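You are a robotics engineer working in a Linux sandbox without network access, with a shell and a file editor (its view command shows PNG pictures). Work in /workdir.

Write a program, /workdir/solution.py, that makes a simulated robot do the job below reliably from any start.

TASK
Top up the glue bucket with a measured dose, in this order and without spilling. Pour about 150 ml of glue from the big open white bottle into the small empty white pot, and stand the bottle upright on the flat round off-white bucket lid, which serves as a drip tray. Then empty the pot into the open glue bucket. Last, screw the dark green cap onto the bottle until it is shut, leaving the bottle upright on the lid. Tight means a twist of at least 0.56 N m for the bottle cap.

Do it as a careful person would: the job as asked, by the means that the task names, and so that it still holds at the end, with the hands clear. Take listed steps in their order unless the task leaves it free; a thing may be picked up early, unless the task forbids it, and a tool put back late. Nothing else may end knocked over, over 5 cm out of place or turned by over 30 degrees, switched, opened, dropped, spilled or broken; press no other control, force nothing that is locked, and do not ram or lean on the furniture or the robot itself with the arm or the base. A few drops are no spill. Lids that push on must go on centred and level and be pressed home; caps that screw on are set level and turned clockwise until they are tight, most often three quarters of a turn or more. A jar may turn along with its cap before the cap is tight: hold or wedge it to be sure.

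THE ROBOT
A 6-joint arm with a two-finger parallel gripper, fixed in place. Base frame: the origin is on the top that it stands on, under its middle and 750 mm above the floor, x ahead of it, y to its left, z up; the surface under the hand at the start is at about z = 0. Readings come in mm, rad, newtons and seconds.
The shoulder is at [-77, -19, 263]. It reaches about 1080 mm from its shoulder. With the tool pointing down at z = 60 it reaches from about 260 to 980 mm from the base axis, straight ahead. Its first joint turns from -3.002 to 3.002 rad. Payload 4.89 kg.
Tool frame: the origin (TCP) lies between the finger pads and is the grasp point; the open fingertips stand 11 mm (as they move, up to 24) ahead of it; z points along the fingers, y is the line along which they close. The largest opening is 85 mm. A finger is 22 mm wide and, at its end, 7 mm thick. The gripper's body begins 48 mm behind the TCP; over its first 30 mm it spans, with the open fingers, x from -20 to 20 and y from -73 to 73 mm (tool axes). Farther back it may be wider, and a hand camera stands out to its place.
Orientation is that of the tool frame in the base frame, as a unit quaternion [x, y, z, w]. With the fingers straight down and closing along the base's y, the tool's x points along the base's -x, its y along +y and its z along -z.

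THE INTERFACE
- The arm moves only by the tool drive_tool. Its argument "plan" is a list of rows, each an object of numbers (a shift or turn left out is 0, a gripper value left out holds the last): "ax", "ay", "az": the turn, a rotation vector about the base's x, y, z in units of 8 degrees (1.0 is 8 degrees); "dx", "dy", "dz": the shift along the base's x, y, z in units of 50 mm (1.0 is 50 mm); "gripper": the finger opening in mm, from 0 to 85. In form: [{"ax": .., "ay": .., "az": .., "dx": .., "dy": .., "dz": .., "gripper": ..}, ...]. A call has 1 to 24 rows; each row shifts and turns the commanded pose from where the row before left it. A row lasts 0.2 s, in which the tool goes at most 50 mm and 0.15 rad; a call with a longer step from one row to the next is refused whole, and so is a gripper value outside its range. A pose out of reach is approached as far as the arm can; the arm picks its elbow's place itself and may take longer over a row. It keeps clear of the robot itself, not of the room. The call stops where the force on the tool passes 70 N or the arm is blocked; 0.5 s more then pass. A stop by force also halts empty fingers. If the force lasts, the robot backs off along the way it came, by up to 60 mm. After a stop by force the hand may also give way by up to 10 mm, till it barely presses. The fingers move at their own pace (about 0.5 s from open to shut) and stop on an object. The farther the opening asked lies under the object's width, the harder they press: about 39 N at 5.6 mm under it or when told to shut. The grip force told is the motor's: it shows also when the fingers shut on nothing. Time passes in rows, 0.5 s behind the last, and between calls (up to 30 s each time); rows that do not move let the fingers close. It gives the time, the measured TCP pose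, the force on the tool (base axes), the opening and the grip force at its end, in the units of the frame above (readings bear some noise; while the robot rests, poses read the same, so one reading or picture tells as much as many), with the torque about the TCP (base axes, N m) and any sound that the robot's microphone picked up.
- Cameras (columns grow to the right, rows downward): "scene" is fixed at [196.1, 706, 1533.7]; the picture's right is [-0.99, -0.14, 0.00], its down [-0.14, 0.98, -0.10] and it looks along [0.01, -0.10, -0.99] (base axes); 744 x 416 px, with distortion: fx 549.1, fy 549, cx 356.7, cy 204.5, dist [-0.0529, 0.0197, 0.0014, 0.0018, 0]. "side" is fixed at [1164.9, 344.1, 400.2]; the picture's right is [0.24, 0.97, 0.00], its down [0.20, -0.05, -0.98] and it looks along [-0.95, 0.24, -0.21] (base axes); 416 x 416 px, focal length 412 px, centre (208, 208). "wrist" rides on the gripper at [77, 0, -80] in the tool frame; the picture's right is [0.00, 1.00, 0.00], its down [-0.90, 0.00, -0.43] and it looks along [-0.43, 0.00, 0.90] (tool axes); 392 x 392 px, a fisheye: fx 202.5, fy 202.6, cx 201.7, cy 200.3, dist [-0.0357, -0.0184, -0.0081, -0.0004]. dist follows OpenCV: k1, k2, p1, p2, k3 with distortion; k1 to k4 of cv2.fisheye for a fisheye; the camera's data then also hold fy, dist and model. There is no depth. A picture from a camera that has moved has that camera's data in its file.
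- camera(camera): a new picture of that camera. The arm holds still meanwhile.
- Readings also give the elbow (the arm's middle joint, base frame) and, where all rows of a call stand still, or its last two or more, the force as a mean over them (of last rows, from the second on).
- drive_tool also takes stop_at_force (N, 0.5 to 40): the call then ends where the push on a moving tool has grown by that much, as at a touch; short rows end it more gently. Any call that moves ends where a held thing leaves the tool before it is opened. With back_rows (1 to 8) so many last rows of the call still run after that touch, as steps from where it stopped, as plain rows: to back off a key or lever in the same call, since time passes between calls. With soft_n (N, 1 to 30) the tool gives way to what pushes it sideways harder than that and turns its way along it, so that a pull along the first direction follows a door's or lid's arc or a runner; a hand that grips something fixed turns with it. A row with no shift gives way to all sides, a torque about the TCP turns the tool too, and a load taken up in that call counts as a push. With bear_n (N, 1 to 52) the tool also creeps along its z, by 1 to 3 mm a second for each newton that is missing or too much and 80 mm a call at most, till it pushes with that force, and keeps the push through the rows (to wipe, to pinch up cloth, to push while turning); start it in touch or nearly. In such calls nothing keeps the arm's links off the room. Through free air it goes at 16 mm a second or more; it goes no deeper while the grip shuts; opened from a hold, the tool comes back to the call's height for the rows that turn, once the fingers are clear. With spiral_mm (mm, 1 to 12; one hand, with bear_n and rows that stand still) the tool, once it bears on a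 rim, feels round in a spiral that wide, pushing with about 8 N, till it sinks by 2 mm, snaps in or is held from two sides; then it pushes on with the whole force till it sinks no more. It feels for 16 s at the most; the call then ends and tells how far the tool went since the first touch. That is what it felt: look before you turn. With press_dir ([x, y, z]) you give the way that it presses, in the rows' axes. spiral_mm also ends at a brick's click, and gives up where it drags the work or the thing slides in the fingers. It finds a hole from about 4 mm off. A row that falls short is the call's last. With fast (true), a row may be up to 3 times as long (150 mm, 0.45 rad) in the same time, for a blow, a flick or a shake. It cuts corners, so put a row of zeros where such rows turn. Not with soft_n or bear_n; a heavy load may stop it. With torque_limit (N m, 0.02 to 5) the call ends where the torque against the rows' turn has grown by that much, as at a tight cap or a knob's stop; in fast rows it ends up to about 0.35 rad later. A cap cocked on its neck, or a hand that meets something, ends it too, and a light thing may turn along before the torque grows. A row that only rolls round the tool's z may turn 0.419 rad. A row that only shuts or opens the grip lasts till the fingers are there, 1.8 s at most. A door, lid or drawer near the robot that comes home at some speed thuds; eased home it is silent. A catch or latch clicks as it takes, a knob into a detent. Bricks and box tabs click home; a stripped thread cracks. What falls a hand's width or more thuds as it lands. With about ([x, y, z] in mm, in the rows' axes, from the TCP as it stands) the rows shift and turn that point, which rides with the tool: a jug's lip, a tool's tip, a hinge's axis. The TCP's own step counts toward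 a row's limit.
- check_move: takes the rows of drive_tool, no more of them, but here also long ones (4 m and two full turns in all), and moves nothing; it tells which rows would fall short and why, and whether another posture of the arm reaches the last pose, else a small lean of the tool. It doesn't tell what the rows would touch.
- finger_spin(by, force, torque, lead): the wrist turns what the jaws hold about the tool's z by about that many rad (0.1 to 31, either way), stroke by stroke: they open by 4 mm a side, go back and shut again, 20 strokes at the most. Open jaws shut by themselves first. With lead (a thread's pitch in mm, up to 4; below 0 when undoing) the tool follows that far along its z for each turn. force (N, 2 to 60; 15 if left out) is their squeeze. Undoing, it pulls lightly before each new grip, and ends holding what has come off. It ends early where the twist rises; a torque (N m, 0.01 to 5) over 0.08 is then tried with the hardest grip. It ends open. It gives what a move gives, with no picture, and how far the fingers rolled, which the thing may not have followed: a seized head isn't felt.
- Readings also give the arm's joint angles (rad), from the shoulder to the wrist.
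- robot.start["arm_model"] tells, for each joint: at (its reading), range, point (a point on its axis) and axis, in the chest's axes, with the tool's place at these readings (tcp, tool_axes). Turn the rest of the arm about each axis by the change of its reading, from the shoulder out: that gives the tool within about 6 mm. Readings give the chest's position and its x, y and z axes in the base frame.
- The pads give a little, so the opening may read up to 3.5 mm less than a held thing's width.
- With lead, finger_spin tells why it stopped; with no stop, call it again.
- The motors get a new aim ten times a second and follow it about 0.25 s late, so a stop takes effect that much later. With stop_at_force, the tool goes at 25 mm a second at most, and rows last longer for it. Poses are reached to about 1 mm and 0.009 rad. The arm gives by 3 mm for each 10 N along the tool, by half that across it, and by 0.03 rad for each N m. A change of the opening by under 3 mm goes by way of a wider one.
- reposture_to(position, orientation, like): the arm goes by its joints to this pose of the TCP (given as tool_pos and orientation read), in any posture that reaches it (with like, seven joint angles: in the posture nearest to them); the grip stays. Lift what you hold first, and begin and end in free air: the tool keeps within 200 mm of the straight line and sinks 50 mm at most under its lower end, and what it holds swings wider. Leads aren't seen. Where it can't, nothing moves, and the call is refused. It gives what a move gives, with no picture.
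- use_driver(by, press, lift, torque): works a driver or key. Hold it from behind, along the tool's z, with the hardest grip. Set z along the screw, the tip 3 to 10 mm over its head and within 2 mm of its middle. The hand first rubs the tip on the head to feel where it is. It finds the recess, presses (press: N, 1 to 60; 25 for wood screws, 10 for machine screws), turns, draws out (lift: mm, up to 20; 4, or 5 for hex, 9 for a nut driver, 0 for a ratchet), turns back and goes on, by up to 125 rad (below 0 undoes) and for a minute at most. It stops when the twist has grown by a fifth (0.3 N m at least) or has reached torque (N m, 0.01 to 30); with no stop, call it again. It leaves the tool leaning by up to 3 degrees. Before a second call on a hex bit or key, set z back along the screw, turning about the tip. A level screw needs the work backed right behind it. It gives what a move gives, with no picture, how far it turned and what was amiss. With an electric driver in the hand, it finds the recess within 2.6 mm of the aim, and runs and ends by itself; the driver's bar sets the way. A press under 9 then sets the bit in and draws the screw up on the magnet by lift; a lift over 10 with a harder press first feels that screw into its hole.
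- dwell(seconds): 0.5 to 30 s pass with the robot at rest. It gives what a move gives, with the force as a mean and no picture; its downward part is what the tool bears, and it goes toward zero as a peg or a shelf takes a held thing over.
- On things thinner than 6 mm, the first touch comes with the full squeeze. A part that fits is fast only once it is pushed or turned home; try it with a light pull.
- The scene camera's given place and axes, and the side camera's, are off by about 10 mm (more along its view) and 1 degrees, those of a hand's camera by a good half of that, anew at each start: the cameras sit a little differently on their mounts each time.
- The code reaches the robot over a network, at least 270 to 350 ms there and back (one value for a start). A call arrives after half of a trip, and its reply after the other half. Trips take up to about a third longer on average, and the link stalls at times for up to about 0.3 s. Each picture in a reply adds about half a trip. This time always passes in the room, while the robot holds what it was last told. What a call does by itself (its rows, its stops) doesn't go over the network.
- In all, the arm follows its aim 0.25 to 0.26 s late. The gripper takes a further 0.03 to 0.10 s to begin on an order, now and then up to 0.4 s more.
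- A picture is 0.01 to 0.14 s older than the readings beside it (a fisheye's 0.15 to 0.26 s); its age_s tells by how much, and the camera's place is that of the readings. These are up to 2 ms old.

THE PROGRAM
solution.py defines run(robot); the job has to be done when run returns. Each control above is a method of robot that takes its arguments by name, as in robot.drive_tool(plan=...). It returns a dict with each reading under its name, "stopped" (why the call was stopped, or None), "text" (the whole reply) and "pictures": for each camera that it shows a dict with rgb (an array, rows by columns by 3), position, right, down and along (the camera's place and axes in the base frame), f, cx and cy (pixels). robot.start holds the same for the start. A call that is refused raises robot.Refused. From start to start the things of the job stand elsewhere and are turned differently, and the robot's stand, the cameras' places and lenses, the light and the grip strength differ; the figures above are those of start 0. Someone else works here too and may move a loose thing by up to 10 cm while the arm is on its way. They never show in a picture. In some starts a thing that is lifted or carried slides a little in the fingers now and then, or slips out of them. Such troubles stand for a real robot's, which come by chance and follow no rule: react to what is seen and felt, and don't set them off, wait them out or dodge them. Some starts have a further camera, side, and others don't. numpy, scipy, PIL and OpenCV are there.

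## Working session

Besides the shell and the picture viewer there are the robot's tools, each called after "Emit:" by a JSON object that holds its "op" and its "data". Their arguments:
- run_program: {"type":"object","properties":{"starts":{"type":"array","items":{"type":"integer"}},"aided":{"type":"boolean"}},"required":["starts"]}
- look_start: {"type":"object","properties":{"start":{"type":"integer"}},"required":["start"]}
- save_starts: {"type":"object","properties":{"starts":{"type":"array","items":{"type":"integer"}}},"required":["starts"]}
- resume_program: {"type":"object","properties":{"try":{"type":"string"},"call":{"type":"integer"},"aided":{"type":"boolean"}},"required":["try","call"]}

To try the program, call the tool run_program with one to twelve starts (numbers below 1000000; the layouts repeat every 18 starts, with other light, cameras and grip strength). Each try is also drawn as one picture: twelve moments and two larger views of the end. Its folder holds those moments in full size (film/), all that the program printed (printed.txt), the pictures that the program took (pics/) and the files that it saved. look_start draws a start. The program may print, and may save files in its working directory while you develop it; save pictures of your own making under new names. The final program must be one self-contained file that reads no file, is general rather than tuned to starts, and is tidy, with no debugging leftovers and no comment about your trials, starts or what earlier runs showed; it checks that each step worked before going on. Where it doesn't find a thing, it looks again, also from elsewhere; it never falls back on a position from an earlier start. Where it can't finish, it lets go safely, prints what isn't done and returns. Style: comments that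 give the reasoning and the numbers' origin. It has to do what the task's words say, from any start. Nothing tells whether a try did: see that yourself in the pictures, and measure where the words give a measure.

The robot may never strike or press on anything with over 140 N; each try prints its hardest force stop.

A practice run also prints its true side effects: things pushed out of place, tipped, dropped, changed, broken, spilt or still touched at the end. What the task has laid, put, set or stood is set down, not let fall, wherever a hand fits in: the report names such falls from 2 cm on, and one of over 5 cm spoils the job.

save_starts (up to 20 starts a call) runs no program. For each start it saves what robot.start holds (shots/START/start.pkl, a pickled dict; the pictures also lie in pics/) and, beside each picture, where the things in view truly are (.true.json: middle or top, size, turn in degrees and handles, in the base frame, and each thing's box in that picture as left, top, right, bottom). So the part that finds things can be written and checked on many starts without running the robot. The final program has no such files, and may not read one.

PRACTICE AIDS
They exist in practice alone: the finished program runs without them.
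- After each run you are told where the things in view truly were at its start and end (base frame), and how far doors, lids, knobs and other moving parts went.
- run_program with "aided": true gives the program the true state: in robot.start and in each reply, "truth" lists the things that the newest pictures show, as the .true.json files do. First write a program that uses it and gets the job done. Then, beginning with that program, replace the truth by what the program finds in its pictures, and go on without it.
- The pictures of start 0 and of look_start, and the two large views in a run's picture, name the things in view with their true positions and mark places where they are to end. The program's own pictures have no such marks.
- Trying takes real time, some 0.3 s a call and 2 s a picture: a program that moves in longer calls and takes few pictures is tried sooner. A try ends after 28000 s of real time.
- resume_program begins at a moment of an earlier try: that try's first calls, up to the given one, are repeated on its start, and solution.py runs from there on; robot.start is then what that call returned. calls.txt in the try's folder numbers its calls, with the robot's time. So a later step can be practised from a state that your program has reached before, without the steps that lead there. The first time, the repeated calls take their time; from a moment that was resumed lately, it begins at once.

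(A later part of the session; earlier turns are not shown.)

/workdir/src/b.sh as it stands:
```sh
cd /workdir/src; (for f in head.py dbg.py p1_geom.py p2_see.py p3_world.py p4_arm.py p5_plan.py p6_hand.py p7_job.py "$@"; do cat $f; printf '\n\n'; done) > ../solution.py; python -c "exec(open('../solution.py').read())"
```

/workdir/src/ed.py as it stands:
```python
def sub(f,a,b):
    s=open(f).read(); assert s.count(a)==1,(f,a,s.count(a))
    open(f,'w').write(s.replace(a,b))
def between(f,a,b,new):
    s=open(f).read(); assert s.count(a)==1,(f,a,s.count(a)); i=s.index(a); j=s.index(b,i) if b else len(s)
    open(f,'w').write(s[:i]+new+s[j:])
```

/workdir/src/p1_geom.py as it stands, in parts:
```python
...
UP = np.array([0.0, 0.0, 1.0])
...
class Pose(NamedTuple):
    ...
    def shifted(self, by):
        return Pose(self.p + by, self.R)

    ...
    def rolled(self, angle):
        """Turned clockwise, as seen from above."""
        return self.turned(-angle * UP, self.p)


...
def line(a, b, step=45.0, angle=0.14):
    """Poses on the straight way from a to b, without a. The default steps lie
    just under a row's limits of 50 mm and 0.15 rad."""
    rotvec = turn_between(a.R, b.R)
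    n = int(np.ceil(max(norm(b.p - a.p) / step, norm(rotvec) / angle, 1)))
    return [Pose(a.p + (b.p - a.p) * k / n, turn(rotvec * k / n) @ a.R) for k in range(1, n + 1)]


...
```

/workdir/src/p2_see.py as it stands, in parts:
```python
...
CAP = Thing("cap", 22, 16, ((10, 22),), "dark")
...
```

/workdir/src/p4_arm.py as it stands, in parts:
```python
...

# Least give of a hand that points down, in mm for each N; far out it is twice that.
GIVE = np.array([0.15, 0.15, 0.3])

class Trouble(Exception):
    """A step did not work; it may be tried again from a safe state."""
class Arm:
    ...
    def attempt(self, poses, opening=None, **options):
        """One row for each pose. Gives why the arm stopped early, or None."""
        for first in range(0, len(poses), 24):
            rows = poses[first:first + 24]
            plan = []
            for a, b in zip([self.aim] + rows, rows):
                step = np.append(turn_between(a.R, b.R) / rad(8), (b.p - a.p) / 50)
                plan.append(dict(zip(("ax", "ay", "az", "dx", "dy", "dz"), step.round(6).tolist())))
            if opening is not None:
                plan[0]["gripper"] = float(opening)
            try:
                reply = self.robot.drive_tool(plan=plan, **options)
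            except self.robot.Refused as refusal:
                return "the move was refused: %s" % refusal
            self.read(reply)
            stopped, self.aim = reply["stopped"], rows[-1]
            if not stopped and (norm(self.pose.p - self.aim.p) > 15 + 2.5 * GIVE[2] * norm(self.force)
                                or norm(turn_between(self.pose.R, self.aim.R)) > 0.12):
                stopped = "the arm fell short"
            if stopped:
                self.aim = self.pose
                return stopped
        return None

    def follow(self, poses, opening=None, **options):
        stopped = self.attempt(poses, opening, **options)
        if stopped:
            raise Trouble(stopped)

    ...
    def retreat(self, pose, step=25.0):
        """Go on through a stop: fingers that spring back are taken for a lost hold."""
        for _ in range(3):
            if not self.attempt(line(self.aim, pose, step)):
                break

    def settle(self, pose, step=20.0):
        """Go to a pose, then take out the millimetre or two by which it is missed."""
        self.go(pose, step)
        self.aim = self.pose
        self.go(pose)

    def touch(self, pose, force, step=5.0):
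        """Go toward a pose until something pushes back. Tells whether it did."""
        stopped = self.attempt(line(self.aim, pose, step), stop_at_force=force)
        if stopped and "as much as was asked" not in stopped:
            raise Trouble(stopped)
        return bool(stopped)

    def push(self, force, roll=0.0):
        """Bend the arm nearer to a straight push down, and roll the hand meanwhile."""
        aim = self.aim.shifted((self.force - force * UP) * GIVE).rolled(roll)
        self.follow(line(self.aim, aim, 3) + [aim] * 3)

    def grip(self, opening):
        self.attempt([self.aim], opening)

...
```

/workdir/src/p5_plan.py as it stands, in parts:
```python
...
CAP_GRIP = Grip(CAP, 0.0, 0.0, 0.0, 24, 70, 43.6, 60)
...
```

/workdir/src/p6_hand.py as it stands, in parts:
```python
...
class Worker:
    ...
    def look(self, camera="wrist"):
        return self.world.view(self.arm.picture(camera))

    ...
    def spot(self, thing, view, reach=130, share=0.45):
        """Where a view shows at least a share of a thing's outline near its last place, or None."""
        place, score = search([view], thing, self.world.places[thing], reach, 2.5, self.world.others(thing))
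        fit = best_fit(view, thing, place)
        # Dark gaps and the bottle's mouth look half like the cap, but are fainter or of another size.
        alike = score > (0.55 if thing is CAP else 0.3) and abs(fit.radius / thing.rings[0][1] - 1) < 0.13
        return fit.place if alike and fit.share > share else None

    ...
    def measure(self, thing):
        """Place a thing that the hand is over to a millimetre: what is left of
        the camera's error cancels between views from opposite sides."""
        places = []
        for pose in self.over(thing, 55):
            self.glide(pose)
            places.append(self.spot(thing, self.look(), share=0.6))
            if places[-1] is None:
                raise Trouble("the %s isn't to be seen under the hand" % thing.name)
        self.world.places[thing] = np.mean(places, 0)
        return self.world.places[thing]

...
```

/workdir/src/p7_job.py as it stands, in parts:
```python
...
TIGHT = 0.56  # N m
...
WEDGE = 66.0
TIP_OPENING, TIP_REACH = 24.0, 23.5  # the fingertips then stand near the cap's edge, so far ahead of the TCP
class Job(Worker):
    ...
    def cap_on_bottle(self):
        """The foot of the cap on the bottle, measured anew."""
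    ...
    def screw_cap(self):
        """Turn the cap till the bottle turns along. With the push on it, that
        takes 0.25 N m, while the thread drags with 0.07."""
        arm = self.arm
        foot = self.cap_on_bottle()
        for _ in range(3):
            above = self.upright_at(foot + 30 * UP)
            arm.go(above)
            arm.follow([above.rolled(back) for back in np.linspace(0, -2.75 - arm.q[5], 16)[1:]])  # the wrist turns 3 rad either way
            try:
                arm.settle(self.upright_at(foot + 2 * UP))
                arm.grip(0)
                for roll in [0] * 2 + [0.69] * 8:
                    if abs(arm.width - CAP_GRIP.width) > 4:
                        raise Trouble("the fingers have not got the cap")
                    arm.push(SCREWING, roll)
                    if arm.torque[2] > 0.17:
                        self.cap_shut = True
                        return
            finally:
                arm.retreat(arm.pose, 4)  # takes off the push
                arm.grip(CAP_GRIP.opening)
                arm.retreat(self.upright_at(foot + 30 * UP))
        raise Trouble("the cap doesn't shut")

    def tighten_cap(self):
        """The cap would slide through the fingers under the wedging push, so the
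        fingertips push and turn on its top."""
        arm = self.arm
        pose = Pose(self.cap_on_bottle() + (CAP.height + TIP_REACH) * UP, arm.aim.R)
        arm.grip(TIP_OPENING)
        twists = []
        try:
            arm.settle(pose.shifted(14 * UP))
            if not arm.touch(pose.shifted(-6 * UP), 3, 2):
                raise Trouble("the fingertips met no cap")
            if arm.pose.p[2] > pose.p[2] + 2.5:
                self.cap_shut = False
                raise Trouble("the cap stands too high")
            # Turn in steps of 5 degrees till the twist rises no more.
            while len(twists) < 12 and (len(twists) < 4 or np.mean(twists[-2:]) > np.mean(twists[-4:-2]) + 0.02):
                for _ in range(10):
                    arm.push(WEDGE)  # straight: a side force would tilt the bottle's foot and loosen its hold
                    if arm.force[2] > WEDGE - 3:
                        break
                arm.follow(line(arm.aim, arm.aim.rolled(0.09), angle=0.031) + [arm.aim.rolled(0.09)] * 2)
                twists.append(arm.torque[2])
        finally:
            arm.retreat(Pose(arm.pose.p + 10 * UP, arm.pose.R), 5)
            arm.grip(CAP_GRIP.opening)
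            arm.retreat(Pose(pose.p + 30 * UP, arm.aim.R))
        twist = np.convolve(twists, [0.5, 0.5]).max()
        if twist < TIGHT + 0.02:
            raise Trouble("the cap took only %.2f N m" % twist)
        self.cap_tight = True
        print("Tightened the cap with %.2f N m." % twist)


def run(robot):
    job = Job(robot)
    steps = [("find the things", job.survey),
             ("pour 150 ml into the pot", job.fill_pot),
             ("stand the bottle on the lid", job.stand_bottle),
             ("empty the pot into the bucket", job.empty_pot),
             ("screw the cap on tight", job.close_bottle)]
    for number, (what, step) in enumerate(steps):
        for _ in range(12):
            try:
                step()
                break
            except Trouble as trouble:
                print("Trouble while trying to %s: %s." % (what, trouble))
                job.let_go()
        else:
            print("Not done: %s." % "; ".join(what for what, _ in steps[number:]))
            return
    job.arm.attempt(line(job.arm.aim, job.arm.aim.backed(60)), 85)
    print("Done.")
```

```bash
cd /workdir; awk '/grasp<take/{n++} n>=2' runs/044_start8/printed.txt | grep -v "spot \(lid\|bucket\|cap\)" | sed -n '1,75p' | cut -c1-170 | sed 's/{.stop_at_force.: [0-9.]*}//' | awk '/fill_pot/{f=1} f' | head -48
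```

```text
# 58 carry<fetch_pot<fill_pot 18  p [ 56.2 574.5  97.9] F [-0.4  0.5 -0.4] T [ 0.04 -0.03 -0.03] w 8.9 q6 -1.72 
# 61 touch<set_down<fetch_pot 9  p [ 54.  577.2  84.7] F [-0.2  0.   2.4] T [-0.07 -0.02  0.01] w 8.9 q6 -1.71 STOP stopped in row 8: the force on the
# 62 go<set_down<fetch_pot 1  p [ 53.8 576.7  84.4] F [0.2 0.3 4.7] T [-0.15 -0.14  0.05] w 8.9 q6 -1.71 
# 64 grip<release<set_down 1  p [ 53.7 576.4  84.3] F [-0.2  0.3  0.4] T [-0.02 -0.02 -0.03] w 36.4 q6 -1.71 
# 65 retreat<release<set_down 5  p [-25.  570.8 160.3] F [ 0.3  1.3 -0.1] T [-0.02  0.    0.03] w 36.7 q6 -1.52 
#      spot pot fish [ 61.1 528.    0. ] d [-1.9 -0.3] sh 0.58 r 54.6 ok T[61.0, 528.0, 48.0] y65.0 t4
# 78 travel_to<travel<approach 47  p [216.3 760.2 288.1] F [0.  0.  0.7] T [ 0.02  0.   -0.03] w 84.9 q6 2.79 
#      spot pot scene [ 59.3 528.8   0. ] d [-1.8  0.8] sh 0.98 r 53.4 ok T[61.0, 528.0, 48.0] y65.0 t4
#      spot bottle fish [207.3 855.    0. ] d [-0.1 -0.1] sh 1.00 r 18.0 ok T[207.0, 856.0, 119.0] y-134.0 t0
# 82 go<settle<approach 3  p [212.  807.6 259.5] F [-0.2  0.   0.2] T [-0.04  0.01 -0.02] w 84.9 q6 2.82 
# 83 go<settle<approach 1  p [212.1 808.  260.2] F [-0.5  0.7  0.5] T [ 0.    0.02 -0.01] w 84.9 q6 2.82 
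#      spot bottle fish [207.6 855.2   0. ] d [0.3 0.2] sh 1.00 r 18.0 ok T[207.0, 856.0, 119.0] y-134.0 t0
# 84 go<settle<approach 1  p [212.1 808.  260.2] F [0.  0.3 0.3] T [-0.02  0.01  0.04] w 84.9 q6 2.82 
# 85 go<settle<approach 1  p [212.1 808.  260.1] F [-0.2  0.2 -0.3] T [ 0.02 -0.04 -0.01] w 84.9 q6 2.81 
# 88 touch<grasp<take 4  p [207.2 855.6 230.7] F [-0.4  0.9 -0.2] T [ 0.    0.   -0.01] w 84.9 q6 2.84 
# 90 go<settle<grasp 1  p [207.2 855.6 231. ] F [-0.2  0.1 -0.3] T [0.02 0.   0.  ] w 84.9 q6 2.84 
# 90 go<settle<grasp 1  p [207.9 855.4 232.5] F [0.1 0.3 0. ] T [ 0.   -0.03  0.01] w 84.9 q6 2.85 
# 92 grip<grasp<take 1  p [207.5 855.1 233. ] F [-0.3 -0.4  0.3] T [ 0.01  0.03 -0.04] w 38.8 q6 2.85 
# 94 carry<fill_pot 6  p [215.8 777.1 262. ] F [ -0.6   0.6 -10.9] T [0.08 0.   0.  ] w 37.1 q6 2.54 
# 97 touch<check_slide<fill_pot 7  p [214.7 778.7 241.8] F [ -0.6  -0.3 -10.9] T [0.12 0.03 0.02] w 37.1 q6 2.54 
# 98 go<check_slide<fill_pot 1  p [214.4 778.4 262.1] F [ -0.5  -0.5 -11.2] T [ 0.13  0.05 -0.03] w 37.1 q6 2.54 
#      spot pot scene [ 59.3 528.8   0. ] d [-1.8  0.8] sh 1.00 r 53.3 ok T[61.0, 528.0, 48.0] y65.0 t4
# 107 carry<fill_pot 29  p [257.8 334.1 454.3] F [ -0.1   0.2 -11.2] T [0.07 0.   0.02] w 37.0 q6 0.59 
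# 111 touch<fill_pot 6  p [257.7 332.5 374.6] F [ -0.2   0.3 -12.2] T [ 0.02  0.04 -0.02] w 37.0 q6 0.58 
# 112 go<settle<fill_pot 1  p [257.5 332.6 374.7] F [ -0.1  -0.1 -11.6] T [0.08 0.   0.01] w 37.0 q6 0.58 
# 113 go<settle<fill_pot 1  p [257.4 334.7 372.5] F [  0.8  -1.2 -11.4] T [0.05 0.05 0.01] w 37.0 q6 0.59 
# 130 rest 16 [  0.04  -0.02 -11.4 ] [ 0.04  0.06 -0.03] 37.0
#      spot pot fish [ 56.4 530.6   0. ] d [-4.7  2.6] sh 0.80 r 53.1 ok T[61.0, 528.0, 48.0] y65.0 t4
# TIP peak 89.37 brink 84.90 poured 0.0
# 132 go<tip_bottle<tip_bottle 3  p [244.  348.6 372.3] F [ -0.5   0.9 -11.4] T [ 0.07  0.02 -0.04] w 37.0 q6 0.63 
# 135 tip_bottle<tip_bottle<dose 12  p [141.5 449.4 355.9] F [ 2.7 -3.1 -4.9] T [-0.12  0.07  0.02] w 37.0 q6 1.74 
# 141 tip_bottle<tip_bottle<dose 24  p [ 88.4 503.3 278.4] F [ 2.6 -2.4 -3.6] T [0.05 0.19 0.01] w 37.0 q6 2.18 
# 146 tip_bottle<tip_bottle<dose 22  p [242.8 349.7 371.3] F [  1.   -0.6 -10.5] T [-0.13 -0.12 -0.05] w 36.4 q6 0.64 
# 148 go<dose<fill_pot 3  p [256.3 336.1 372.2] F [ -0.3   0.6 -10.6] T [ 0.03  0.   -0.02] w 36.4 q6 0.60 
# 150 rest 1 [-0.07  0.15 -9.96] [-0.01  0.02 -0.01] 36.4
# 162 rest 12 [ -0.01  -0.02 -10.1 ] [ 0.02 -0.01  0.01] 36.4
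#      spot pot fish [ 57.1 530.7   0. ] d [0.7 0.1] sh 0.87 r 52.9 ok T[61.0, 528.0, 48.0] y65.0 t4
# TIP peak 89.73 brink 85.08 poured 96.0
# 164 go<tip_bottle<tip_bottle 3  p [242.1 349.2 373. ] F [-0.5 -0.2 -9.8] T [-0.01 -0.05  0.  ] w 36.4 q6 0.64 
# 168 tip_bottle<tip_bottle<dose 12  p [139.5 450.4 357.4] F [ 5.3 -5.1 -6.3] T [-0.32 -0.15  0.03] w 36.4 q6 1.74 
# 173 tip_bottle<tip_bottle<dose 24  p [ 86.6 503.6 277.5] F [ 1.9 -0.4 -1.8] T [-0.08  0.04  0.12] w 36.4 q6 2.18 
# 179 tip_bottle<tip_bottle<dose 22  p [243.5 350.5 372.5] F [ 0.8 -0.3 -9.1] T [-0.07 -0.11 -0.03] w 36.4 q6 0.64 
# 180 go<dose<fill_pot 3  p [257.2 336.3 371.2] F [-0.4  0.3 -9.3] T [0.   0.05 0.02] w 36.4 q6 0.59 
# 182 rest 1 [ 0.    0.   -9.21] [ 0.01  0.01 -0.02] 36.4
# 195 rest 12 [-0.06 -0.09 -9.4 ] [-0.01  0.   -0.01] 36.4
Poured 148 ml.
# 203 back_out<stand_bottle 32  p [214.4 779.6 260.5] F [ -0.2   0.1 -10.5] T [ 0.01  0.03 -0.02] w 36.4 q6 2.55 
# 205 touch<check_slide<stand_bottle 7  p [214.3 779.6 248.4] F [-0.3 -0.4 -7.9] T [ 0.04 -0.02 -0.01] w 36.4 q6 2.54 STOP stopped in row 7: the force
```

```bash
cd /workdir; for s in 8 11; do grep "set_down\|check_slide" runs/044_start$s/printed.txt | grep touch | cut -c1-150 | sed 's/{.stop_at_force.: [0-9.]*}//'; done; grep -B12 -A3 "isn't where" runs/044_start11/printed.txt | cut -c1-200
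```

```text
# 61 touch<set_down<fetch_pot 9  p [ 54.  577.2  84.7] F [-0.2  0.   2.4] T [-0.07 -0.02  0.01] w 8.9 q6 -1.71 STOP stopped in row
# 97 touch<check_slide<fill_pot 7  p [214.7 778.7 241.8] F [ -0.6  -0.3 -10.9] T [0.12 0.03 0.02] w 37.1 q6 2.54 
# 205 touch<check_slide<stand_bottle 7  p [214.3 779.6 248.4] F [-0.3 -0.4 -7.9] T [ 0.04 -0.02 -0.01] w 36.4 q6 2.54 STOP stopped
# 209 touch<set_down<let_go 13  p [214.1 779.  247.9] F [ 0.  -0.1 -8.3] T [ 0.07 -0.01  0.03] w 36.4 q6 2.53 STOP stopped in row 
# 246 touch<set_down<stand_bottle 12  p [277.  620.  245.7] F [ 0.8 -0.1 -7.9] T [-0.04  0.02 -0.01] w 38.0 q6 -2.54 STOP stopped 
# 311 touch<set_down<empty_pot 10  p [ 92.5 565.3  98.1] F [0.5 0.5 0.5] T [ 0.01  0.   -0.01] w 5.5 q6 -0.81 STOP stopped in row 
# 72 touch<set_down<fetch_pot 9  p [ 19.8 504.4  85.7] F [ 0.4 -0.5  1. ] T [ 0.   -0.06  0.02] w 8.4 q6 -0.33 STOP stopped in row
# 100 touch<check_slide<fill_pot 7  p [161.7 751.7 241.1] F [ -0.5   0.  -10.9] T [0.02 0.02 0.  ] w 37.7 q6 0.64 
# 206 touch<check_slide<stand_bottle 7  p [161.7 751.9 242.4] F [-0.1  0.3 -9.9] T [0.03 0.03 0.01] w 36.5 q6 0.64 
# 215 touch<set_down<stand_bottle 13  p [280.6 619.7 248. ] F [ 0.1  0.  -7.7] T [-0.03  0.01 -0.01] w 36.5 q6 0.74 STOP stopped i
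# 284 touch<set_down<empty_pot 10  p [ 94.3 563.   82.1] F [-0.1 -0.1 -1. ] T [ 0.01 -0.03  0.  ] w 8.8 q6 -0.81 STOP stopped in r
# 21 travel_to<travel<survey 7  p [264.  380.  478.7] F [ 0.2 -0.5  0.5] T [ 0.    0.01 -0.03] w 85.2 q6 -1.80 
# 28 travel_to<travel<survey 25  p [322.1 343.2 481.3] F [-0.9 -0.1 -0.2] T [-0.04 -0.02 -0.01] w 85.2 q6 1.18 
# 39 travel_to<travel<approach 35  p [463.1 735.2 160.7] F [0.6 0.2 0.9] T [ 0.03 -0.02 -0.04] w 36.5 q6 -2.44 
#      spot lid scene [281.5 618.1   0. ] d [ 1.  -2.2] sh 0.67 r 101.9 ok T[280.0, 620.0, 5.0] y-180.0 t0
#      spot bucket scene [267.7 323.6   0. ] d [-2.2  1.6] sh 0.73 r 91.8 ok T[269.0, 323.0, 95.0] y-172.0 t0
#      spot bottle scene [141.5 841.7   0. ] d [ 0.1 -0.1] sh 0.90 r 17.9 ok T[141.0, 842.0, 119.0] y-40.0 t0
#      spot cap scene [  0.5 827.8   0. ] d [-0.4  0.2] sh 1.00 r 21.8 ok 
#      spot pot fish [549.8 691.8   0. ] d [ 0.9 -1.2] sh 0.89 r 53.9 ok T[550.0, 692.0, 45.0] y24.0 t0
# 42 go<settle<approach 3  p [502.9 736.5 121.6] F [-0.1  0.1  0.2] T [0.01 0.01 0.03] w 36.5 q6 -2.49 
# 43 go<settle<approach 1  p [502.5 737.1 120.8] F [ 0.3 -1.  -0.3] T [ 0.03  0.04 -0.02] w 36.5 q6 -2.49 
#      spot pot fish [572.9 626.4   0. ] d [ 23.  -65.4] sh 0.63 r 54.0 ok T[573.0, 626.0, 45.0] y23.0 t0
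# 45 go<approach<take 2  p [462.6 736.6 158.7] F [-0.3 -0.1  0.2] T [ 0.   -0.03  0.  ] w 36.5 q6 -2.44 
Trouble while trying to pour 150 ml into the pot: the pot isn't where it was.
#    truth {'bottle': 'T[141.0, 842.0, 119.0] y-40.0 t0', 'pot': 'T[573.0, 626.0, 45.0] y23.0 t0', 'lid': 'T[280.0, 620.0, 5.0] y-180.0 t0', 'bucket': 'T[269.0, 323.0, 95.0] y-172.0 t0'}
#    truth {'bottle': 'T[141.0, 842.0, 119.0] y-40.0 t0', 'pot': 'T[573.0, 626.0, 45.0] y23.0 t0', 'lid': 'T[280.0, 620.0, 5.0] y-180.0 t0', 'bucket': 'T[269.0, 323.0, 95.0] y-172.0 t0'}
# 51 travel_to<travel<approach 17  p [482.5 665.3 160.5] F [-0.5 -0.5  0.5] T [-0.03 -0.04 -0.01] w 36.5 q6 -0.87 
```

```bash
cd /workdir/src; cat > e_3.py <<'EOF'
from ed import *
between('p4_arm.py', "    def push(self, force, roll", "    def grip(self, opening):", '''    def push(self, force, roll=0.0):
        """Bend the arm nearer to a straight push down, and roll the hand meanwhile.
        Still rows give a mean force, but a twist would creep away during them."""
        aim = self.aim.shifted((self.force - force * UP) * GIVE).rolled(roll)
        self.follow(line(self.aim, aim, 3) + [aim] * (0 if roll else 3))

''')
sub('p4_arm.py', "# Least give of a hand that points down, in mm for each N; far out it is twice that.\nGIVE = np.array([0.15, 0.15, 0.3])",
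 "GIVE = 0.3  # mm for each N on a hand that points down, at the least; far out it is twice that")
sub('p4_arm.py', "2.5 * GIVE[2] *", "2.5 * GIVE *")
sub('p6_hand.py', "places.append(self.spot(thing, self.look(), share=0.6))", "places.append(self.spot(thing, self.look(), share=0.5))")
sub('p7_job.py', "if arm.torque[2] > 0.17:", "if arm.torque[2] > 0.16:")
between('p7_job.py', "    def tighten_cap(self):", "def run(robot):", '''    def tighten_cap(self):
        """The cap would slide through the fingers under the wedging push, so the
        fingertips push and turn on its top."""
        arm = self.arm
        pose = Pose(self.cap_on_bottle() + (CAP.height + TIP_REACH) * UP, arm.aim.R)
        arm.grip(TIP_OPENING)
        try:
            arm.settle(pose.shifted(12 * UP))
            if not arm.touch(pose.shifted(-6 * UP), 3, 2):
                raise Trouble("the fingertips met no cap")
            if arm.pose.p[2] > pose.p[2] + 2.5:
                self.cap_shut = False
                raise Trouble("the cap stands too high")
            for force in (18, 36, 54):  # by steps, so that side forces don't rock the bottle
                arm.push(force)
            twists = [self.twist_cap() for _ in range(4)]
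            while len(twists) < 8 and np.mean(sorted(twists)[-3:]) < TIGHT + 0.02:
                twists.append(self.twist_cap())
        finally:
            arm.retreat(Pose(pose.p + 8 * UP, arm.pose.R), 5)
            arm.grip(CAP_GRIP.opening)
            arm.retreat(Pose(pose.p + 30 * UP, arm.aim.R))
        twist = np.mean(sorted(twists)[-3:])  # a single reading has a grain of 0.025 N m
        if twist < TIGHT + 0.02:
            raise Trouble("the cap took only %.2f N m" % twist)
        self.cap_tight = True
        print("Tightened the cap with %.2f N m." % twist)

    def twist_cap(self):
        """Turn by 5 degrees under the full push. Gives the twist that is left a
        quarter of a second later, which is a tenth under its peak."""
        arm = self.arm
        for _ in range(8):
            arm.push(WEDGE)
            if arm.width > TIP_OPENING + 6.5:  # the push alone spreads them by 4 mm
                raise Trouble("a fingertip is sliding off the cap")
            if arm.force[2] > WEDGE - 3:
                break
        arm.follow(line(arm.aim, arm.aim.rolled(0.09), angle=0.031))
        return arm.torque[2]


''')
EOF
python e_3.py; bash b.sh xd.py
```

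```text
(no output)
```

View /workdir/runs/044_start11/film.png

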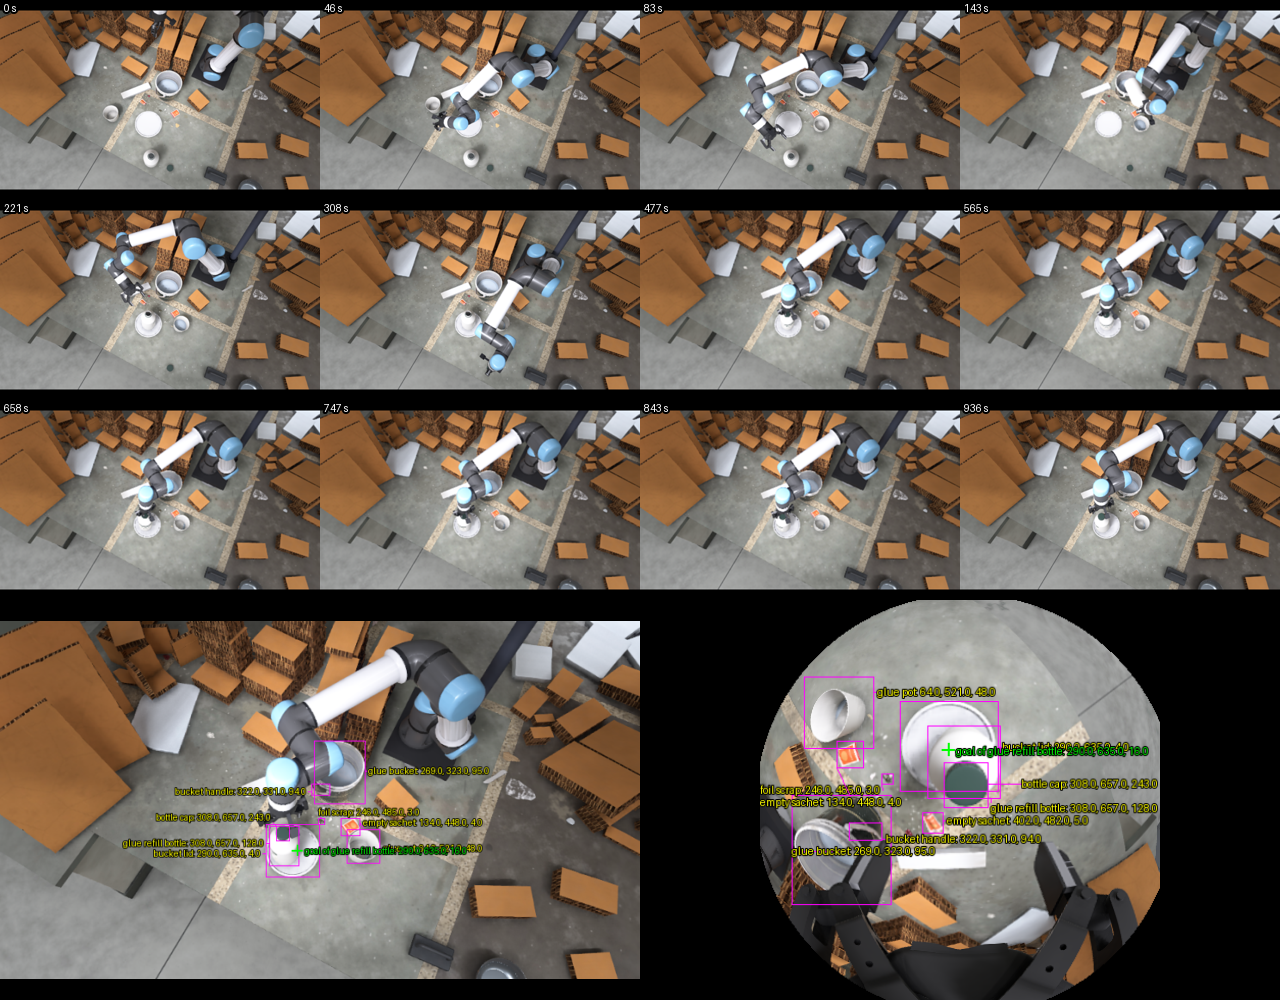

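Emit:
{"op": "run_program", "data": {"starts": [15,17,2,14], "aided": true}}

```text
start 15: the program ran to its end; ended at 416 s after 202 calls; force stops 0; side effects: none; picture: runs/046_start15/film.png
truly, at the start (base frame, mm): glue refill bottle middle [72.0, 680.0, 119.0], turned -10.0 degrees; glue pot middle [473.0, 742.0, 45.0], turned -159.0 degrees; bucket lid middle [280.0, 620.0, 5.0], turned -180.0 degrees; glue bucket middle [269.0, 323.0, 95.0], turned -172.0 degrees
truly, at the end (base frame, mm): glue refill bottle middle [283.0, 629.0, 128.0], turned -60.0 degrees; glue pot middle [61.0, 525.0, 48.0], turned 61.0 degrees; bucket lid middle [281.0, 621.0, 4.0], turned 179.0 degrees; glue bucket middle [269.0, 323.0, 95.0], turned -172.0 degrees; bottle cap middle [283.0, 629.0, 243.0], turned -103.0 degrees; foil scrap middle [246.0, 485.0, 3.0], turned -180.0 degrees; bucket handle middle [322.0, 331.0, 94.0], turned to -135.0 degrees (shut -135.0, open 135.0); empty sachet middle [402.0, 482.0, 5.0], its own corners [[380.0, 501.0, 0.0], [372.0, 476.0, 1.0], [421.0, 458.0, 4.0], [431.0, 492.0, 0.0]], 76% lying open; paper scrap middle [218.0, 458.0, 2.0], turned 180.0 degrees; paper scrap middle [84.0, 531.0, 2.0], turned -180.0 degrees; empty sachet middle [134.0, 448.0, 4.0], its own corners [[170.0, 462.0, 0.0], [130.0, 487.0, 3.0], [106.0, 440.0, 1.0], [139.0, 409.0, 0.0]], 95% lying open; wrapper scrap middle [385.0, 414.0, 3.0], turned 180.0 degrees
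truly, parts that move: bucket handle turns from -135 (shut) to 135 (open) degrees: -135 at the start, -135 to -135 on the way, -135 at the end
-0.7  8.2] T [0.02 0.   0.  ] w 23.5 q6 -1.77 
# 387 push<tighten_cap<close_bottle 6  p [282.5 628.1 273.6] F [-2.2 -1.2 24.6] T [-0.11  0.11 -0.01] w 24.3 q6 -1.77 
# 389 push<tighten_cap<close_bottle 6  p [282.7 628.4 273.3] F [-2.5 -2.9 42.7] T [-0.33  0.18 -0.02] w 25.5 q6 -1.77 
# 391 push<twist_cap<tighten_cap 6  p [282.1 627.7 273.3] F [-1.2 -4.1 56.1] T [-0.23  0.16  0.02] w 25.5 q6 -1.77 
# 393 push<twist_cap<tighten_cap 5  p [282.2 627.9 273.2] F [-1.4 -4.7 62.1] T [-0.16  0.16  0.02] w 26.3 q6 -1.77 
# 395 push<twist_cap<tighten_cap 4  p [281.8 627.2 273.2] F [ 0.2  1.5 61.5] T [-0.06  0.17 -0.02] w 26.3 q6 -1.77 
# 396 push<twist_cap<tighten_cap 4  p [281.9 627.5 273.2] F [-0.2 -1.  65.7] T [-0.1   0.2   0.02] w 26.2 q6 -1.77 
# 398 twist_cap<tighten_cap<close_bottle 3  p [282.4 627.6 273.1] F [-2.9 -0.3 66.1] T [-0.14  0.11  0.28] w 26.5 q6 -1.70 
# 400 push<twist_cap<tighten_cap 4  p [282.1 627.4 273. ] F [-0.4 -0.2 65.5] T [-0.05  0.12  0.1 ] w 27.1 q6 -1.69 
# 401 twist_cap<tighten_cap<close_bottle 3  p [282.1 627.3 273. ] F [-0.7  0.1 65.3] T [-0.01 -0.02  0.54] w 27.1 q6 -1.61 
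# 403 push<twist_cap<tighten_cap 4  p [282.1 627.2 273. ] F [ 0.1  0.5 65.6] T [ 0.   -0.02  0.22] w 27.1 q6 -1.60 
# 404 twist_cap<tighten_cap<close_bottle 3  p [281.7 627.6 273. ] F [ 1.7 -2.2 66. ] T [-0.11  0.02  0.62] w 26.3 q6 -1.52 
# 406 push<twist_cap<tighten_cap 4  p [281.7 627.3 272.9] F [ 0.  -0.6 65.4] T [-0.01  0.02  0.25] w 26.9 q6 -1.51 
# 407 twist_cap<tighten_cap<close_bottle 3  p [282.2 627.4 272.9] F [-2.9  0.3 67.1] T [ 0.02 -0.04  0.6 ] w 26.2 q6 -1.44 
# 410 retreat<tighten_cap<close_bottle 9  p [283.4 627.3 276.4] F [-0.4  0.4  1. ] T [0.   0.02 0.01] w 24.3 q6 -1.44 STOP stopped in row 9: the held thing left the tool; the commanded pose is now the measured one
# 411 retreat<tighten_cap<close_bottle 2  p [281.7 626.7 281.5] F [-0.5 -0.2  0.2] T [-0.02  0.01  0.02] w 24.3 q6 -1.44 
# 412 grip<tighten_cap<close_bottle 1  p [281.8 626.8 281.4] F [ 0.2 -0.   0. ] T [ 0.02  0.01 -0.01] w 69.7 q6 -1.44 
# 413 retreat<tighten_cap<close_bottle 1  p [282.3 627.4 304.1] F [-0.2  0.5 -0.4] T [0.   0.05 0.01] w 69.7 q6 -1.44 
Tightened the cap with 0.59 N m.
#      spot lid fish [280.6 621.9   0. ] d [0.  0.1] sh 0.71 r 102.4 ok T[281.0, 621.0, 4.0] y179.0 t0
#      spot lid scene [281.8 622.1   0. ] d [1.2 0.2] sh 0.80 r 101.4 ok T[281.0, 621.0, 4.0] y179.0 t0
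# 415  2  p [282.8 627.1 365.3] F [0.2 0.  0.4] T [-0.02 -0.01  0.01] w 85.4 q6 -1.44 
Done.

start 17: the program ran to its end; ended at 397 s after 204 calls; force stops 0; side effects: none; picture: runs/046_start17/film.png
truly, at the start (base frame, mm): glue refill bottle middle [158.0, 854.0, 119.0], turned 121.0 degrees; glue pot middle [507.0, 867.0, 45.0], turned -77.0 degrees; bucket lid middle [251.0, 619.0, 5.0], turned -172.0 degrees; glue bucket middle [269.0, 323.0, 95.0], turned -172.0 degrees
truly, at the end (base frame, mm): glue refill bottle middle [251.0, 621.0, 128.0], turned 120.0 degrees; glue pot middle [77.0, 539.0, 48.0], turned -113.0 degrees; bucket lid middle [251.0, 619.0, 4.0], turned -172.0 degrees; glue bucket middle [269.0, 323.0, 95.0], turned -172.0 degrees; bottle cap middle [0.0, 830.0, 8.0], turned -180.0 degrees; paper scrap middle [84.0, 531.0, 2.0], turned -180.0 degrees; iron weight middle [-300.0, 735.0, 38.0], turned -176.0 degrees; empty sachet middle [134.0, 448.0, 4.0], its own corners [[170.0, 462.0, 0.0], [130.0, 487.0, 3.0], [106.0, 440.0, 1.0], [139.0, 409.0, 0.0]], 95% lying open
truly, parts that move: bucket handle turns from -135 (shut) to 135 (open) degrees: -135 at the start, -135 to -135 on the way, -135 at the end
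830.0, 8.0] y-180.0 t0
Trouble while trying to screw the cap on tight: no room to turn the cap over.
#    truth {'bottle': 'T[251.0, 621.0, 128.0] y120.0 t0', 'pot': 'T[77.0, 539.0, 48.0] y-113.0 t4', 'lid': 'T[251.0, 619.0, 4.0] y-172.0 t0', 'bucket': 'T[269.0, 323.0, 95.0] y-172.0 t0', 'cap': 'T[0.0, 830.0, 8.0] y-180.0 t0'}
#    truth {'bottle': 'T[251.0, 621.0, 128.0] y120.0 t0', 'pot': 'T[77.0, 539.0, 48.0] y-113.0 t4', 'lid': 'T[251.0, 619.0, 4.0] y-172.0 t0', 'bucket': 'T[269.0, 323.0, 95.0] y-172.0 t0', 'cap': 'T[0.0, 830.0, 8.0] y-180.0 t0'}
#      spot cap fish [ -0.5 830.2   0. ] d [-0.1 -0. ] sh 0.97 r 21.4 ok T[0.0, 830.0, 8.0] y-180.0 t0
Trouble while trying to screw the cap on tight: no room to turn the cap over.
#    truth {'bottle': 'T[251.0, 621.0, 128.0] y120.0 t0', 'pot': 'T[77.0, 539.0, 48.0] y-113.0 t4', 'lid': 'T[251.0, 619.0, 4.0] y-172.0 t0', 'bucket': 'T[269.0, 323.0, 95.0] y-172.0 t0', 'cap': 'T[0.0, 830.0, 8.0] y-180.0 t0'}
#    truth {'bottle': 'T[251.0, 621.0, 128.0] y120.0 t0', 'pot': 'T[77.0, 539.0, 48.0] y-113.0 t4', 'lid': 'T[251.0, 619.0, 4.0] y-172.0 t0', 'bucket': 'T[269.0, 323.0, 95.0] y-172.0 t0', 'cap': 'T[0.0, 830.0, 8.0] y-180.0 t0'}
#      spot cap fish [ -0.5 830.2   0. ] d [ 0. -0.] sh 0.97 r 21.4 ok T[0.0, 830.0, 8.0] y-180.0 t0
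Trouble while trying to screw the cap on tight: no room to turn the cap over.
#    truth {'bottle': 'T[251.0, 621.0, 128.0] y120.0 t0', 'pot': 'T[77.0, 539.0, 48.0] y-113.0 t4', 'lid': 'T[251.0, 619.0, 4.0] y-172.0 t0', 'bucket': 'T[269.0, 323.0, 95.0] y-172.0 t0', 'cap': 'T[0.0, 830.0, 8.0] y-180.0 t0'}
#    truth {'bottle': 'T[251.0, 621.0, 128.0] y120.0 t0', 'pot': 'T[77.0, 539.0, 48.0] y-113.0 t4', 'lid': 'T[251.0, 619.0, 4.0] y-172.0 t0', 'bucket': 'T[269.0, 323.0, 95.0] y-172.0 t0', 'cap': 'T[0.0, 830.0, 8.0] y-180.0 t0'}
#      spot cap fish [ -0.5 830.3   0. ] d [-0.   0.1] sh 0.98 r 21.4 ok T[0.0, 830.0, 8.0] y-180.0 t0
Trouble while trying to screw the cap on tight: no room to turn the cap over.
#    truth {'bottle': 'T[251.0, 621.0, 128.0] y120.0 t0', 'pot': 'T[77.0, 539.0, 48.0] y-113.0 t4', 'lid': 'T[251.0, 619.0, 4.0] y-172.0 t0', 'bucket': 'T[269.0, 323.0, 95.0] y-172.0 t0', 'cap': 'T[0.0, 830.0, 8.0] y-180.0 t0'}
#    truth {'bottle': 'T[251.0, 621.0, 128.0] y120.0 t0', 'pot': 'T[77.0, 539.0, 48.0] y-113.0 t4', 'lid': 'T[251.0, 619.0, 4.0] y-172.0 t0', 'bucket': 'T[269.0, 323.0, 95.0] y-172.0 t0', 'cap': 'T[0.0, 830.0, 8.0] y-180.0 t0'}
Not done: screw the cap on tight.

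start 2: the program ran to its end; ended at 471 s after 238 calls; force stops 0; side effects: none; picture: runs/046_start2/film.png
truly, at the start (base frame, mm): glue refill bottle middle [137.0, 880.0, 119.0], turned 99.0 degrees; glue pot middle [390.0, 830.0, 45.0], turned -63.0 degrees; bucket lid middle [280.0, 620.0, 5.0], turned -180.0 degrees; glue bucket middle [269.0, 323.0, 95.0], turned -172.0 degrees; honeycomb pad middle [399.0, 75.0, 314.0], turned -80.0 degrees; honeycomb pad middle [261.0, 93.0, 314.0], turned -83.0 degrees; honeycomb pad middle [404.0, 77.0, 284.0], turned -80.0 degrees; honeycomb pad middle [262.0, 96.0, 284.0], turned -84.0 degrees; honeycomb pad middle [405.0, 77.0, 254.0], turned -80.0 degrees; honeycomb pad middle [260.0, 93.0, 254.0], turned -82.0 degrees; honeycomb pad middle [403.0, 73.0, 224.0], turned -79.0 degrees; honeycomb pad middle [257.0, 94.0, 224.0], turned -83.0 degrees; honeycomb pad middle [408.0, 69.0, 194.0], turned -80.0 degrees; honeycomb pad middle [256.0, 96.0, 194.0], turned -83.0 degrees; honeycomb pad middle [405.0, 75.0, 164.0], turned -80.0 degrees; honeycomb pad middle [457.0, -111.0, 344.0], turned -81.0 degrees
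truly, at the end (base frame, mm): glue refill bottle middle [287.0, 622.0, 128.0], turned 110.0 degrees; glue pot middle [77.0, 531.0, 49.0], turned 51.0 degrees; bucket lid middle [281.0, 621.0, 4.0], turned 179.0 degrees; glue bucket middle [269.0, 323.0, 95.0], turned -172.0 degrees; bottle cap middle [287.0, 622.0, 243.0], turned -126.0 degrees; foil scrap middle [246.0, 484.0, 3.0], turned 178.0 degrees; bucket handle middle [322.0, 331.0, 94.0], turned to -135.0 degrees (shut -135.0, open 135.0); empty sachet middle [402.0, 482.0, 5.0], its own corners [[380.0, 501.0, 0.0], [372.0, 476.0, 1.0], [421.0, 458.0, 4.0], [431.0, 492.0, 0.0]], 76% lying open; empty sachet middle [134.0, 450.0, 4.0], its own corners [[171.0, 463.0, 0.0], [130.0, 489.0, 2.0], [104.0, 442.0, 1.0], [139.0, 410.0, 0.0]], 97% lying open; paper scrap middle [83.0, 530.0, 2.0], turned 180.0 degrees; wrapper scrap middle [385.0, 414.0, 3.0], turned 180.0 degrees
truly, parts that move: bucket handle turns from -135 (shut) to 135 (open) degrees: -135 at the start, -135 to -135 on the way, -135 at the end
0.1] T [-0.03  0.06 -0.01] w 24.4 q6 -1.77 
# 442 push<tighten_cap<close_bottle 6  p [285.1 618.7 273.7] F [-1.  -1.7 24.5] T [-0.18  0.09 -0.03] w 24.7 q6 -1.77 
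# 445 push<tighten_cap<close_bottle 6  p [284.2 617.9 272.9] F [-2.1 -6.6 42.1] T [-0.31  0.18  0.02] w 26.2 q6 -1.77 
# 447 push<twist_cap<tighten_cap 6  p [284.8 617.  272.5] F [-3.4 -4.7 54.9] T [-0.13  0.11  0.01] w 26.2 q6 -1.77 
# 449 push<twist_cap<tighten_cap 5  p [284.6 616.6 272.3] F [-1.7 -3.2 62.6] T [ 0.05  0.03 -0.01] w 27.0 q6 -1.78 
# 450 push<twist_cap<tighten_cap 4  p [284.2 616.3 272.3] F [-0.9 -1.  62. ] T [ 0.18 -0.06  0.01] w 26.4 q6 -1.78 
# 452 push<twist_cap<tighten_cap 4  p [284.  616.3 272.2] F [ 0.5 -1.8 66. ] T [ 0.22 -0.03  0.02] w 27.2 q6 -1.77 
# 453 twist_cap<tighten_cap<close_bottle 3  p [283.9 616.5 272.2] F [-1.1 -0.5 65.4] T [ 0.23 -0.04  0.37] w 27.2 q6 -1.71 
# 455 push<twist_cap<tighten_cap 4  p [283.9 616.8 272.2] F [-0.2 -1.6 65.8] T [ 0.25 -0.04  0.15] w 27.2 q6 -1.70 
# 456 twist_cap<tighten_cap<close_bottle 3  p [283.5 617.  272.2] F [-1.4  0.4 65.7] T [ 0.36 -0.12  0.54] w 27.2 q6 -1.61 
# 458 push<twist_cap<tighten_cap 4  p [283.6 617.  272.2] F [-1.3  1.5 65.4] T [ 0.36 -0.13  0.21] w 27.2 q6 -1.60 
# 459 twist_cap<tighten_cap<close_bottle 3  p [283.3 617.2 272.2] F [-1.9  1.2 66.1] T [ 0.31 -0.17  0.62] w 27.2 q6 -1.53 
# 461 push<twist_cap<tighten_cap 4  p [283.4 617.4 272.3] F [ 0.2 -1.  65.8] T [ 0.28 -0.17  0.24] w 27.2 q6 -1.51 
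# 462 twist_cap<tighten_cap<close_bottle 3  p [283.2 617.5 272.1] F [-1.   2.1 65.2] T [ 0.28 -0.24  0.62] w 27.2 q6 -1.44 
# 465 retreat<tighten_cap<close_bottle 9  p [284.2 616.9 275.3] F [-0.2  0.2 -0.1] T [ 0.02 -0.01  0.  ] w 23.4 q6 -1.44 STOP stopped in row 9: the held thing left the tool; the commanded pose is now the measured one
# 466 retreat<tighten_cap<close_bottle 2  p [284.8 618.5 281.6] F [-1.3  0.8  0.3] T [0.01 0.02 0.01] w 23.4 q6 -1.44 
# 468 grip<tighten_cap<close_bottle 1  p [284.8 618.5 281.4] F [-0.2 -0.  -0.1] T [-0.02  0.01  0.02] w 70.0 q6 -1.44 
# 468 retreat<tighten_cap<close_bottle 1  p [284.7 618.5 304.1] F [-0.6  0.   1. ] T [ 0.01 -0.02 -0.02] w 70.0 q6 -1.44 
Tightened the cap with 0.59 N m.
#      spot lid fish [280.8 620.9   0. ] d [0.6 1.4] sh 0.73 r 102.4 ok T[281.0, 621.0, 4.0] y179.0 t0
#      spot lid scene [281.6 619.7   0. ] d [1.4 0.3] sh 0.89 r 101.4 ok T[281.0, 621.0, 4.0] y179.0 t0
# 471  2  p [281.9 616.4 363.3] F [ 0.1  1.3 -0.8] T [0.02 0.   0.02] w 84.8 q6 -1.44 
Done.

start 14: the program ran to its end; ended at 460 s after 222 calls; force stops 0; side effects: none; picture: runs/046_start14/film.png
truly, at the start (base frame, mm): glue refill bottle middle [37.0, 650.0, 119.0], turned 162.0 degrees; glue pot middle [593.0, 655.0, 45.0], turned 19.0 degrees; bucket lid middle [238.0, 732.0, 5.0], turned -97.0 degrees; glue bucket middle [269.0, 273.0, 95.0], turned -172.0 degrees; honeycomb pad middle [399.0, 25.0, 314.0], turned -80.0 degrees; honeycomb pad middle [261.0, 43.0, 314.0], turned -83.0 degrees; honeycomb pad middle [404.0, 27.0, 284.0], turned -80.0 degrees; honeycomb pad middle [262.0, 46.0, 284.0], turned -84.0 degrees; honeycomb pad middle [405.0, 27.0, 254.0], turned -80.0 degrees; honeycomb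 pad middle [260.0, 43.0, 254.0], turned -82.0 degrees; honeycomb pad middle [403.0, 23.0, 224.0], turned -79.0 degrees; honeycomb pad middle [257.0, 44.0, 224.0], turned -83.0 degrees; honeycomb pad middle [256.0, 46.0, 194.0], turned -83.0 degrees; honeycomb pad middle [408.0, 19.0, 194.0], turned -80.0 degrees; bucket handle middle [322.0, 280.0, 94.0], turned to -135.0 degrees (shut -135.0, open 135.0); honeycomb pad middle [256.0, 49.0, 164.0], turned -84.0 degrees
truly, at the end (base frame, mm): glue refill bottle middle [236.0, 737.0, 128.0], turned 91.0 degrees; glue pot middle [177.0, 548.0, 45.0], turned -99.0 degrees; bucket lid middle [239.0, 734.0, 4.0], turned -99.0 degrees; glue bucket middle [269.0, 273.0, 95.0], turned -172.0 degrees; bottle cap middle [236.0, 737.0, 243.0], turned -100.0 degrees
truly, parts that move: bucket handle turns from -135 (shut) to 135 (open) degrees: -135 at the start, -135 to -135 on the way, -135 at the end
 273.1] F [-2.1 -3.6 38.7] T [-0.11  0.14  0.  ] w 25.9 q6 1.39 
# 432 push<twist_cap<tighten_cap 6  p [234.8 735.4 272.9] F [-2.4 -5.2 52.9] T [-0.08  0.1   0.02] w 27.1 q6 1.39 
# 434 push<twist_cap<tighten_cap 5  p [234.5 735.2 272.8] F [-0.2 -3.7 59.6] T [0.23 0.08 0.  ] w 27.1 q6 1.39 
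# 435 push<twist_cap<tighten_cap 4  p [234.7 734.8 272.6] F [-1.7 -1.  62.3] T [ 0.34  0.08 -0.01] w 27.5 q6 1.39 
# 437 push<twist_cap<tighten_cap 4  p [234.5 734.8 272.5] F [-0.2 -1.1 64.2] T [0.35 0.05 0.  ] w 28.1 q6 1.39 
# 438 twist_cap<tighten_cap<close_bottle 3  p [234.2 734.3 272.3] F [ 0.   0.9 63.8] T [ 0.4  -0.09  0.4 ] w 28.8 q6 1.46 
# 440 push<twist_cap<tighten_cap 4  p [234.1 734.1 272.3] F [ 0.5  1.6 66.1] T [ 0.4  -0.04  0.14] w 27.9 q6 1.48 
# 442 twist_cap<tighten_cap<close_bottle 3  p [234.  734.1 272.3] F [ 0.6  2.  63.8] T [ 0.35 -0.17  0.51] w 27.9 q6 1.55 
# 443 push<twist_cap<tighten_cap 4  p [234.1 734.3 272.3] F [ 0.5 -0.2 64.8] T [ 0.27 -0.14  0.17] w 27.6 q6 1.56 
# 445 twist_cap<tighten_cap<close_bottle 3  p [233.9 734.6 272.2] F [-2.4 -0.1 63.6] T [ 0.29 -0.11  0.62] w 27.4 q6 1.64 
# 446 push<twist_cap<tighten_cap 4  p [233.8 734.8 272.2] F [-0.9 -1.2 66.4] T [ 0.32 -0.24  0.24] w 27.4 q6 1.65 
# 448 twist_cap<tighten_cap<close_bottle 3  p [233.3 735.7 272.3] F [-0.3 -1.1 65.6] T [ 0.37 -0.36  0.6 ] w 26.5 q6 1.73 
# 450 push<twist_cap<tighten_cap 4  p [233.  736.  272.3] F [ 1.3 -2.1 66. ] T [ 0.39 -0.4   0.18] w 26.5 q6 1.75 
# 451 twist_cap<tighten_cap<close_bottle 3  p [232.8 736.4 272.2] F [ 0.2  1.1 67.5] T [ 0.46 -0.47  0.67] w 26.5 q6 1.82 
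# 454 retreat<tighten_cap<close_bottle 10  p [233.5 734.9 276.8] F [-0.7  0.3 -0.8] T [ 0.   -0.04  0.01] w 24.4 q6 1.82 STOP stopped in row 10: the held thing left the tool; the commanded pose is now the measured on
# 455 retreat<tighten_cap<close_bottle 1  p [234.4 734.6 281.4] F [-0.3  0.   0.3] T [0.02 0.02 0.  ] w 24.4 q6 1.82 
# 456 grip<tighten_cap<close_bottle 1  p [234.3 734.7 281.1] F [-0.3  0.1  0. ] T [ 0.   -0.01  0.  ] w 70.1 q6 1.82 
# 457 retreat<tighten_cap<close_bottle 1  p [233.1 733.1 303.3] F [-0.4 -0.1  1.4] T [ 0.01  0.02 -0.01] w 70.1 q6 1.82 
Tightened the cap with 0.63 N m.
#      spot lid fish [238.6 732.5   0. ] d [0.5 0.4] sh 0.77 r 102.0 ok T[239.0, 734.0, 4.0] y-99.0 t0
#      spot lid scene [238.9 733.7   0. ] d [0.7 1.6] sh 0.54 r 101.7 no T[239.0, 734.0, 4.0] y-99.0 t0
# 460  2  p [232.1 731.5 363.6] F [0.  0.7 0.2] T [-0.02 -0.02 -0.01] w 84.8 q6 1.82 
Done.
```

```bash
cd /workdir; cat > dev/sum.sh <<'EOF'
for d in runs/$1_start*; do echo "== $d"; grep -v "^#" $d/printed.txt | cut -c1-200; grep -E "^# [0-9]+ twist_cap" $d/printed.txt | sed -E 's/.*T \[(.*)\].*/\1/' | awk '{printf "%s ", $NF}'; echo; done
EOF
bash dev/sum.sh 046
```

```text
== runs/046_start14
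Poured 160 ml.
Trouble while trying to screw the cap on tight: stopped in row 6: the held thing left the tool; the commanded pose is now the measured one.
Tightened the cap with 0.63 N m.
Done.
0.4 0.51 0.62 0.6 0.67 
== runs/046_start15
Poured 165 ml.
Tightened the cap with 0.59 N m.
Done.
0.28 0.54 0.62 0.6 
== runs/046_start17
Trouble while trying to pour 150 ml into the pot: stopped in row 6: the held thing left the tool; the commanded pose is now the measured one.
Poured 148 ml.
Trouble while trying to stand the bottle on the lid: the bottle has slid down in the fingers.
Trouble while trying to screw the cap on tight: no way to take and carry the cap.
Looking for the cap from elsewhere.
Trouble while trying to screw the cap on tight: no room to turn the cap over.
Trouble while trying to screw the cap on tight: no room to turn the cap over.
Trouble while trying to screw the cap on tight: no room to turn the cap over.
Trouble while trying to screw the cap on tight: no room to turn the cap over.
Trouble while trying to screw the cap on tight: no room to turn the cap over.
Trouble while trying to screw the cap on tight: no room to turn the cap over.
Trouble while trying to screw the cap on tight: no room to turn the cap over.
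Trouble while trying to screw the cap on tight: no room to turn the cap over.
Trouble while trying to screw the cap on tight: no room to turn the cap over.
Trouble while trying to screw the cap on tight: no room to turn the cap over.
Trouble while trying to screw the cap on tight: no room to turn the cap over.
Not done: screw the cap on tight.

== runs/046_start2
Poured 145 ml.
Trouble while trying to stand the bottle on the lid: the bottle has slid down in the fingers.
Trouble while trying to stand the bottle on the lid: stopped in row 7: the held thing left the tool; the commanded pose is now the measured one.
Tightened the cap with 0.59 N m.
Done.
0.37 0.54 0.62 0.62 
```

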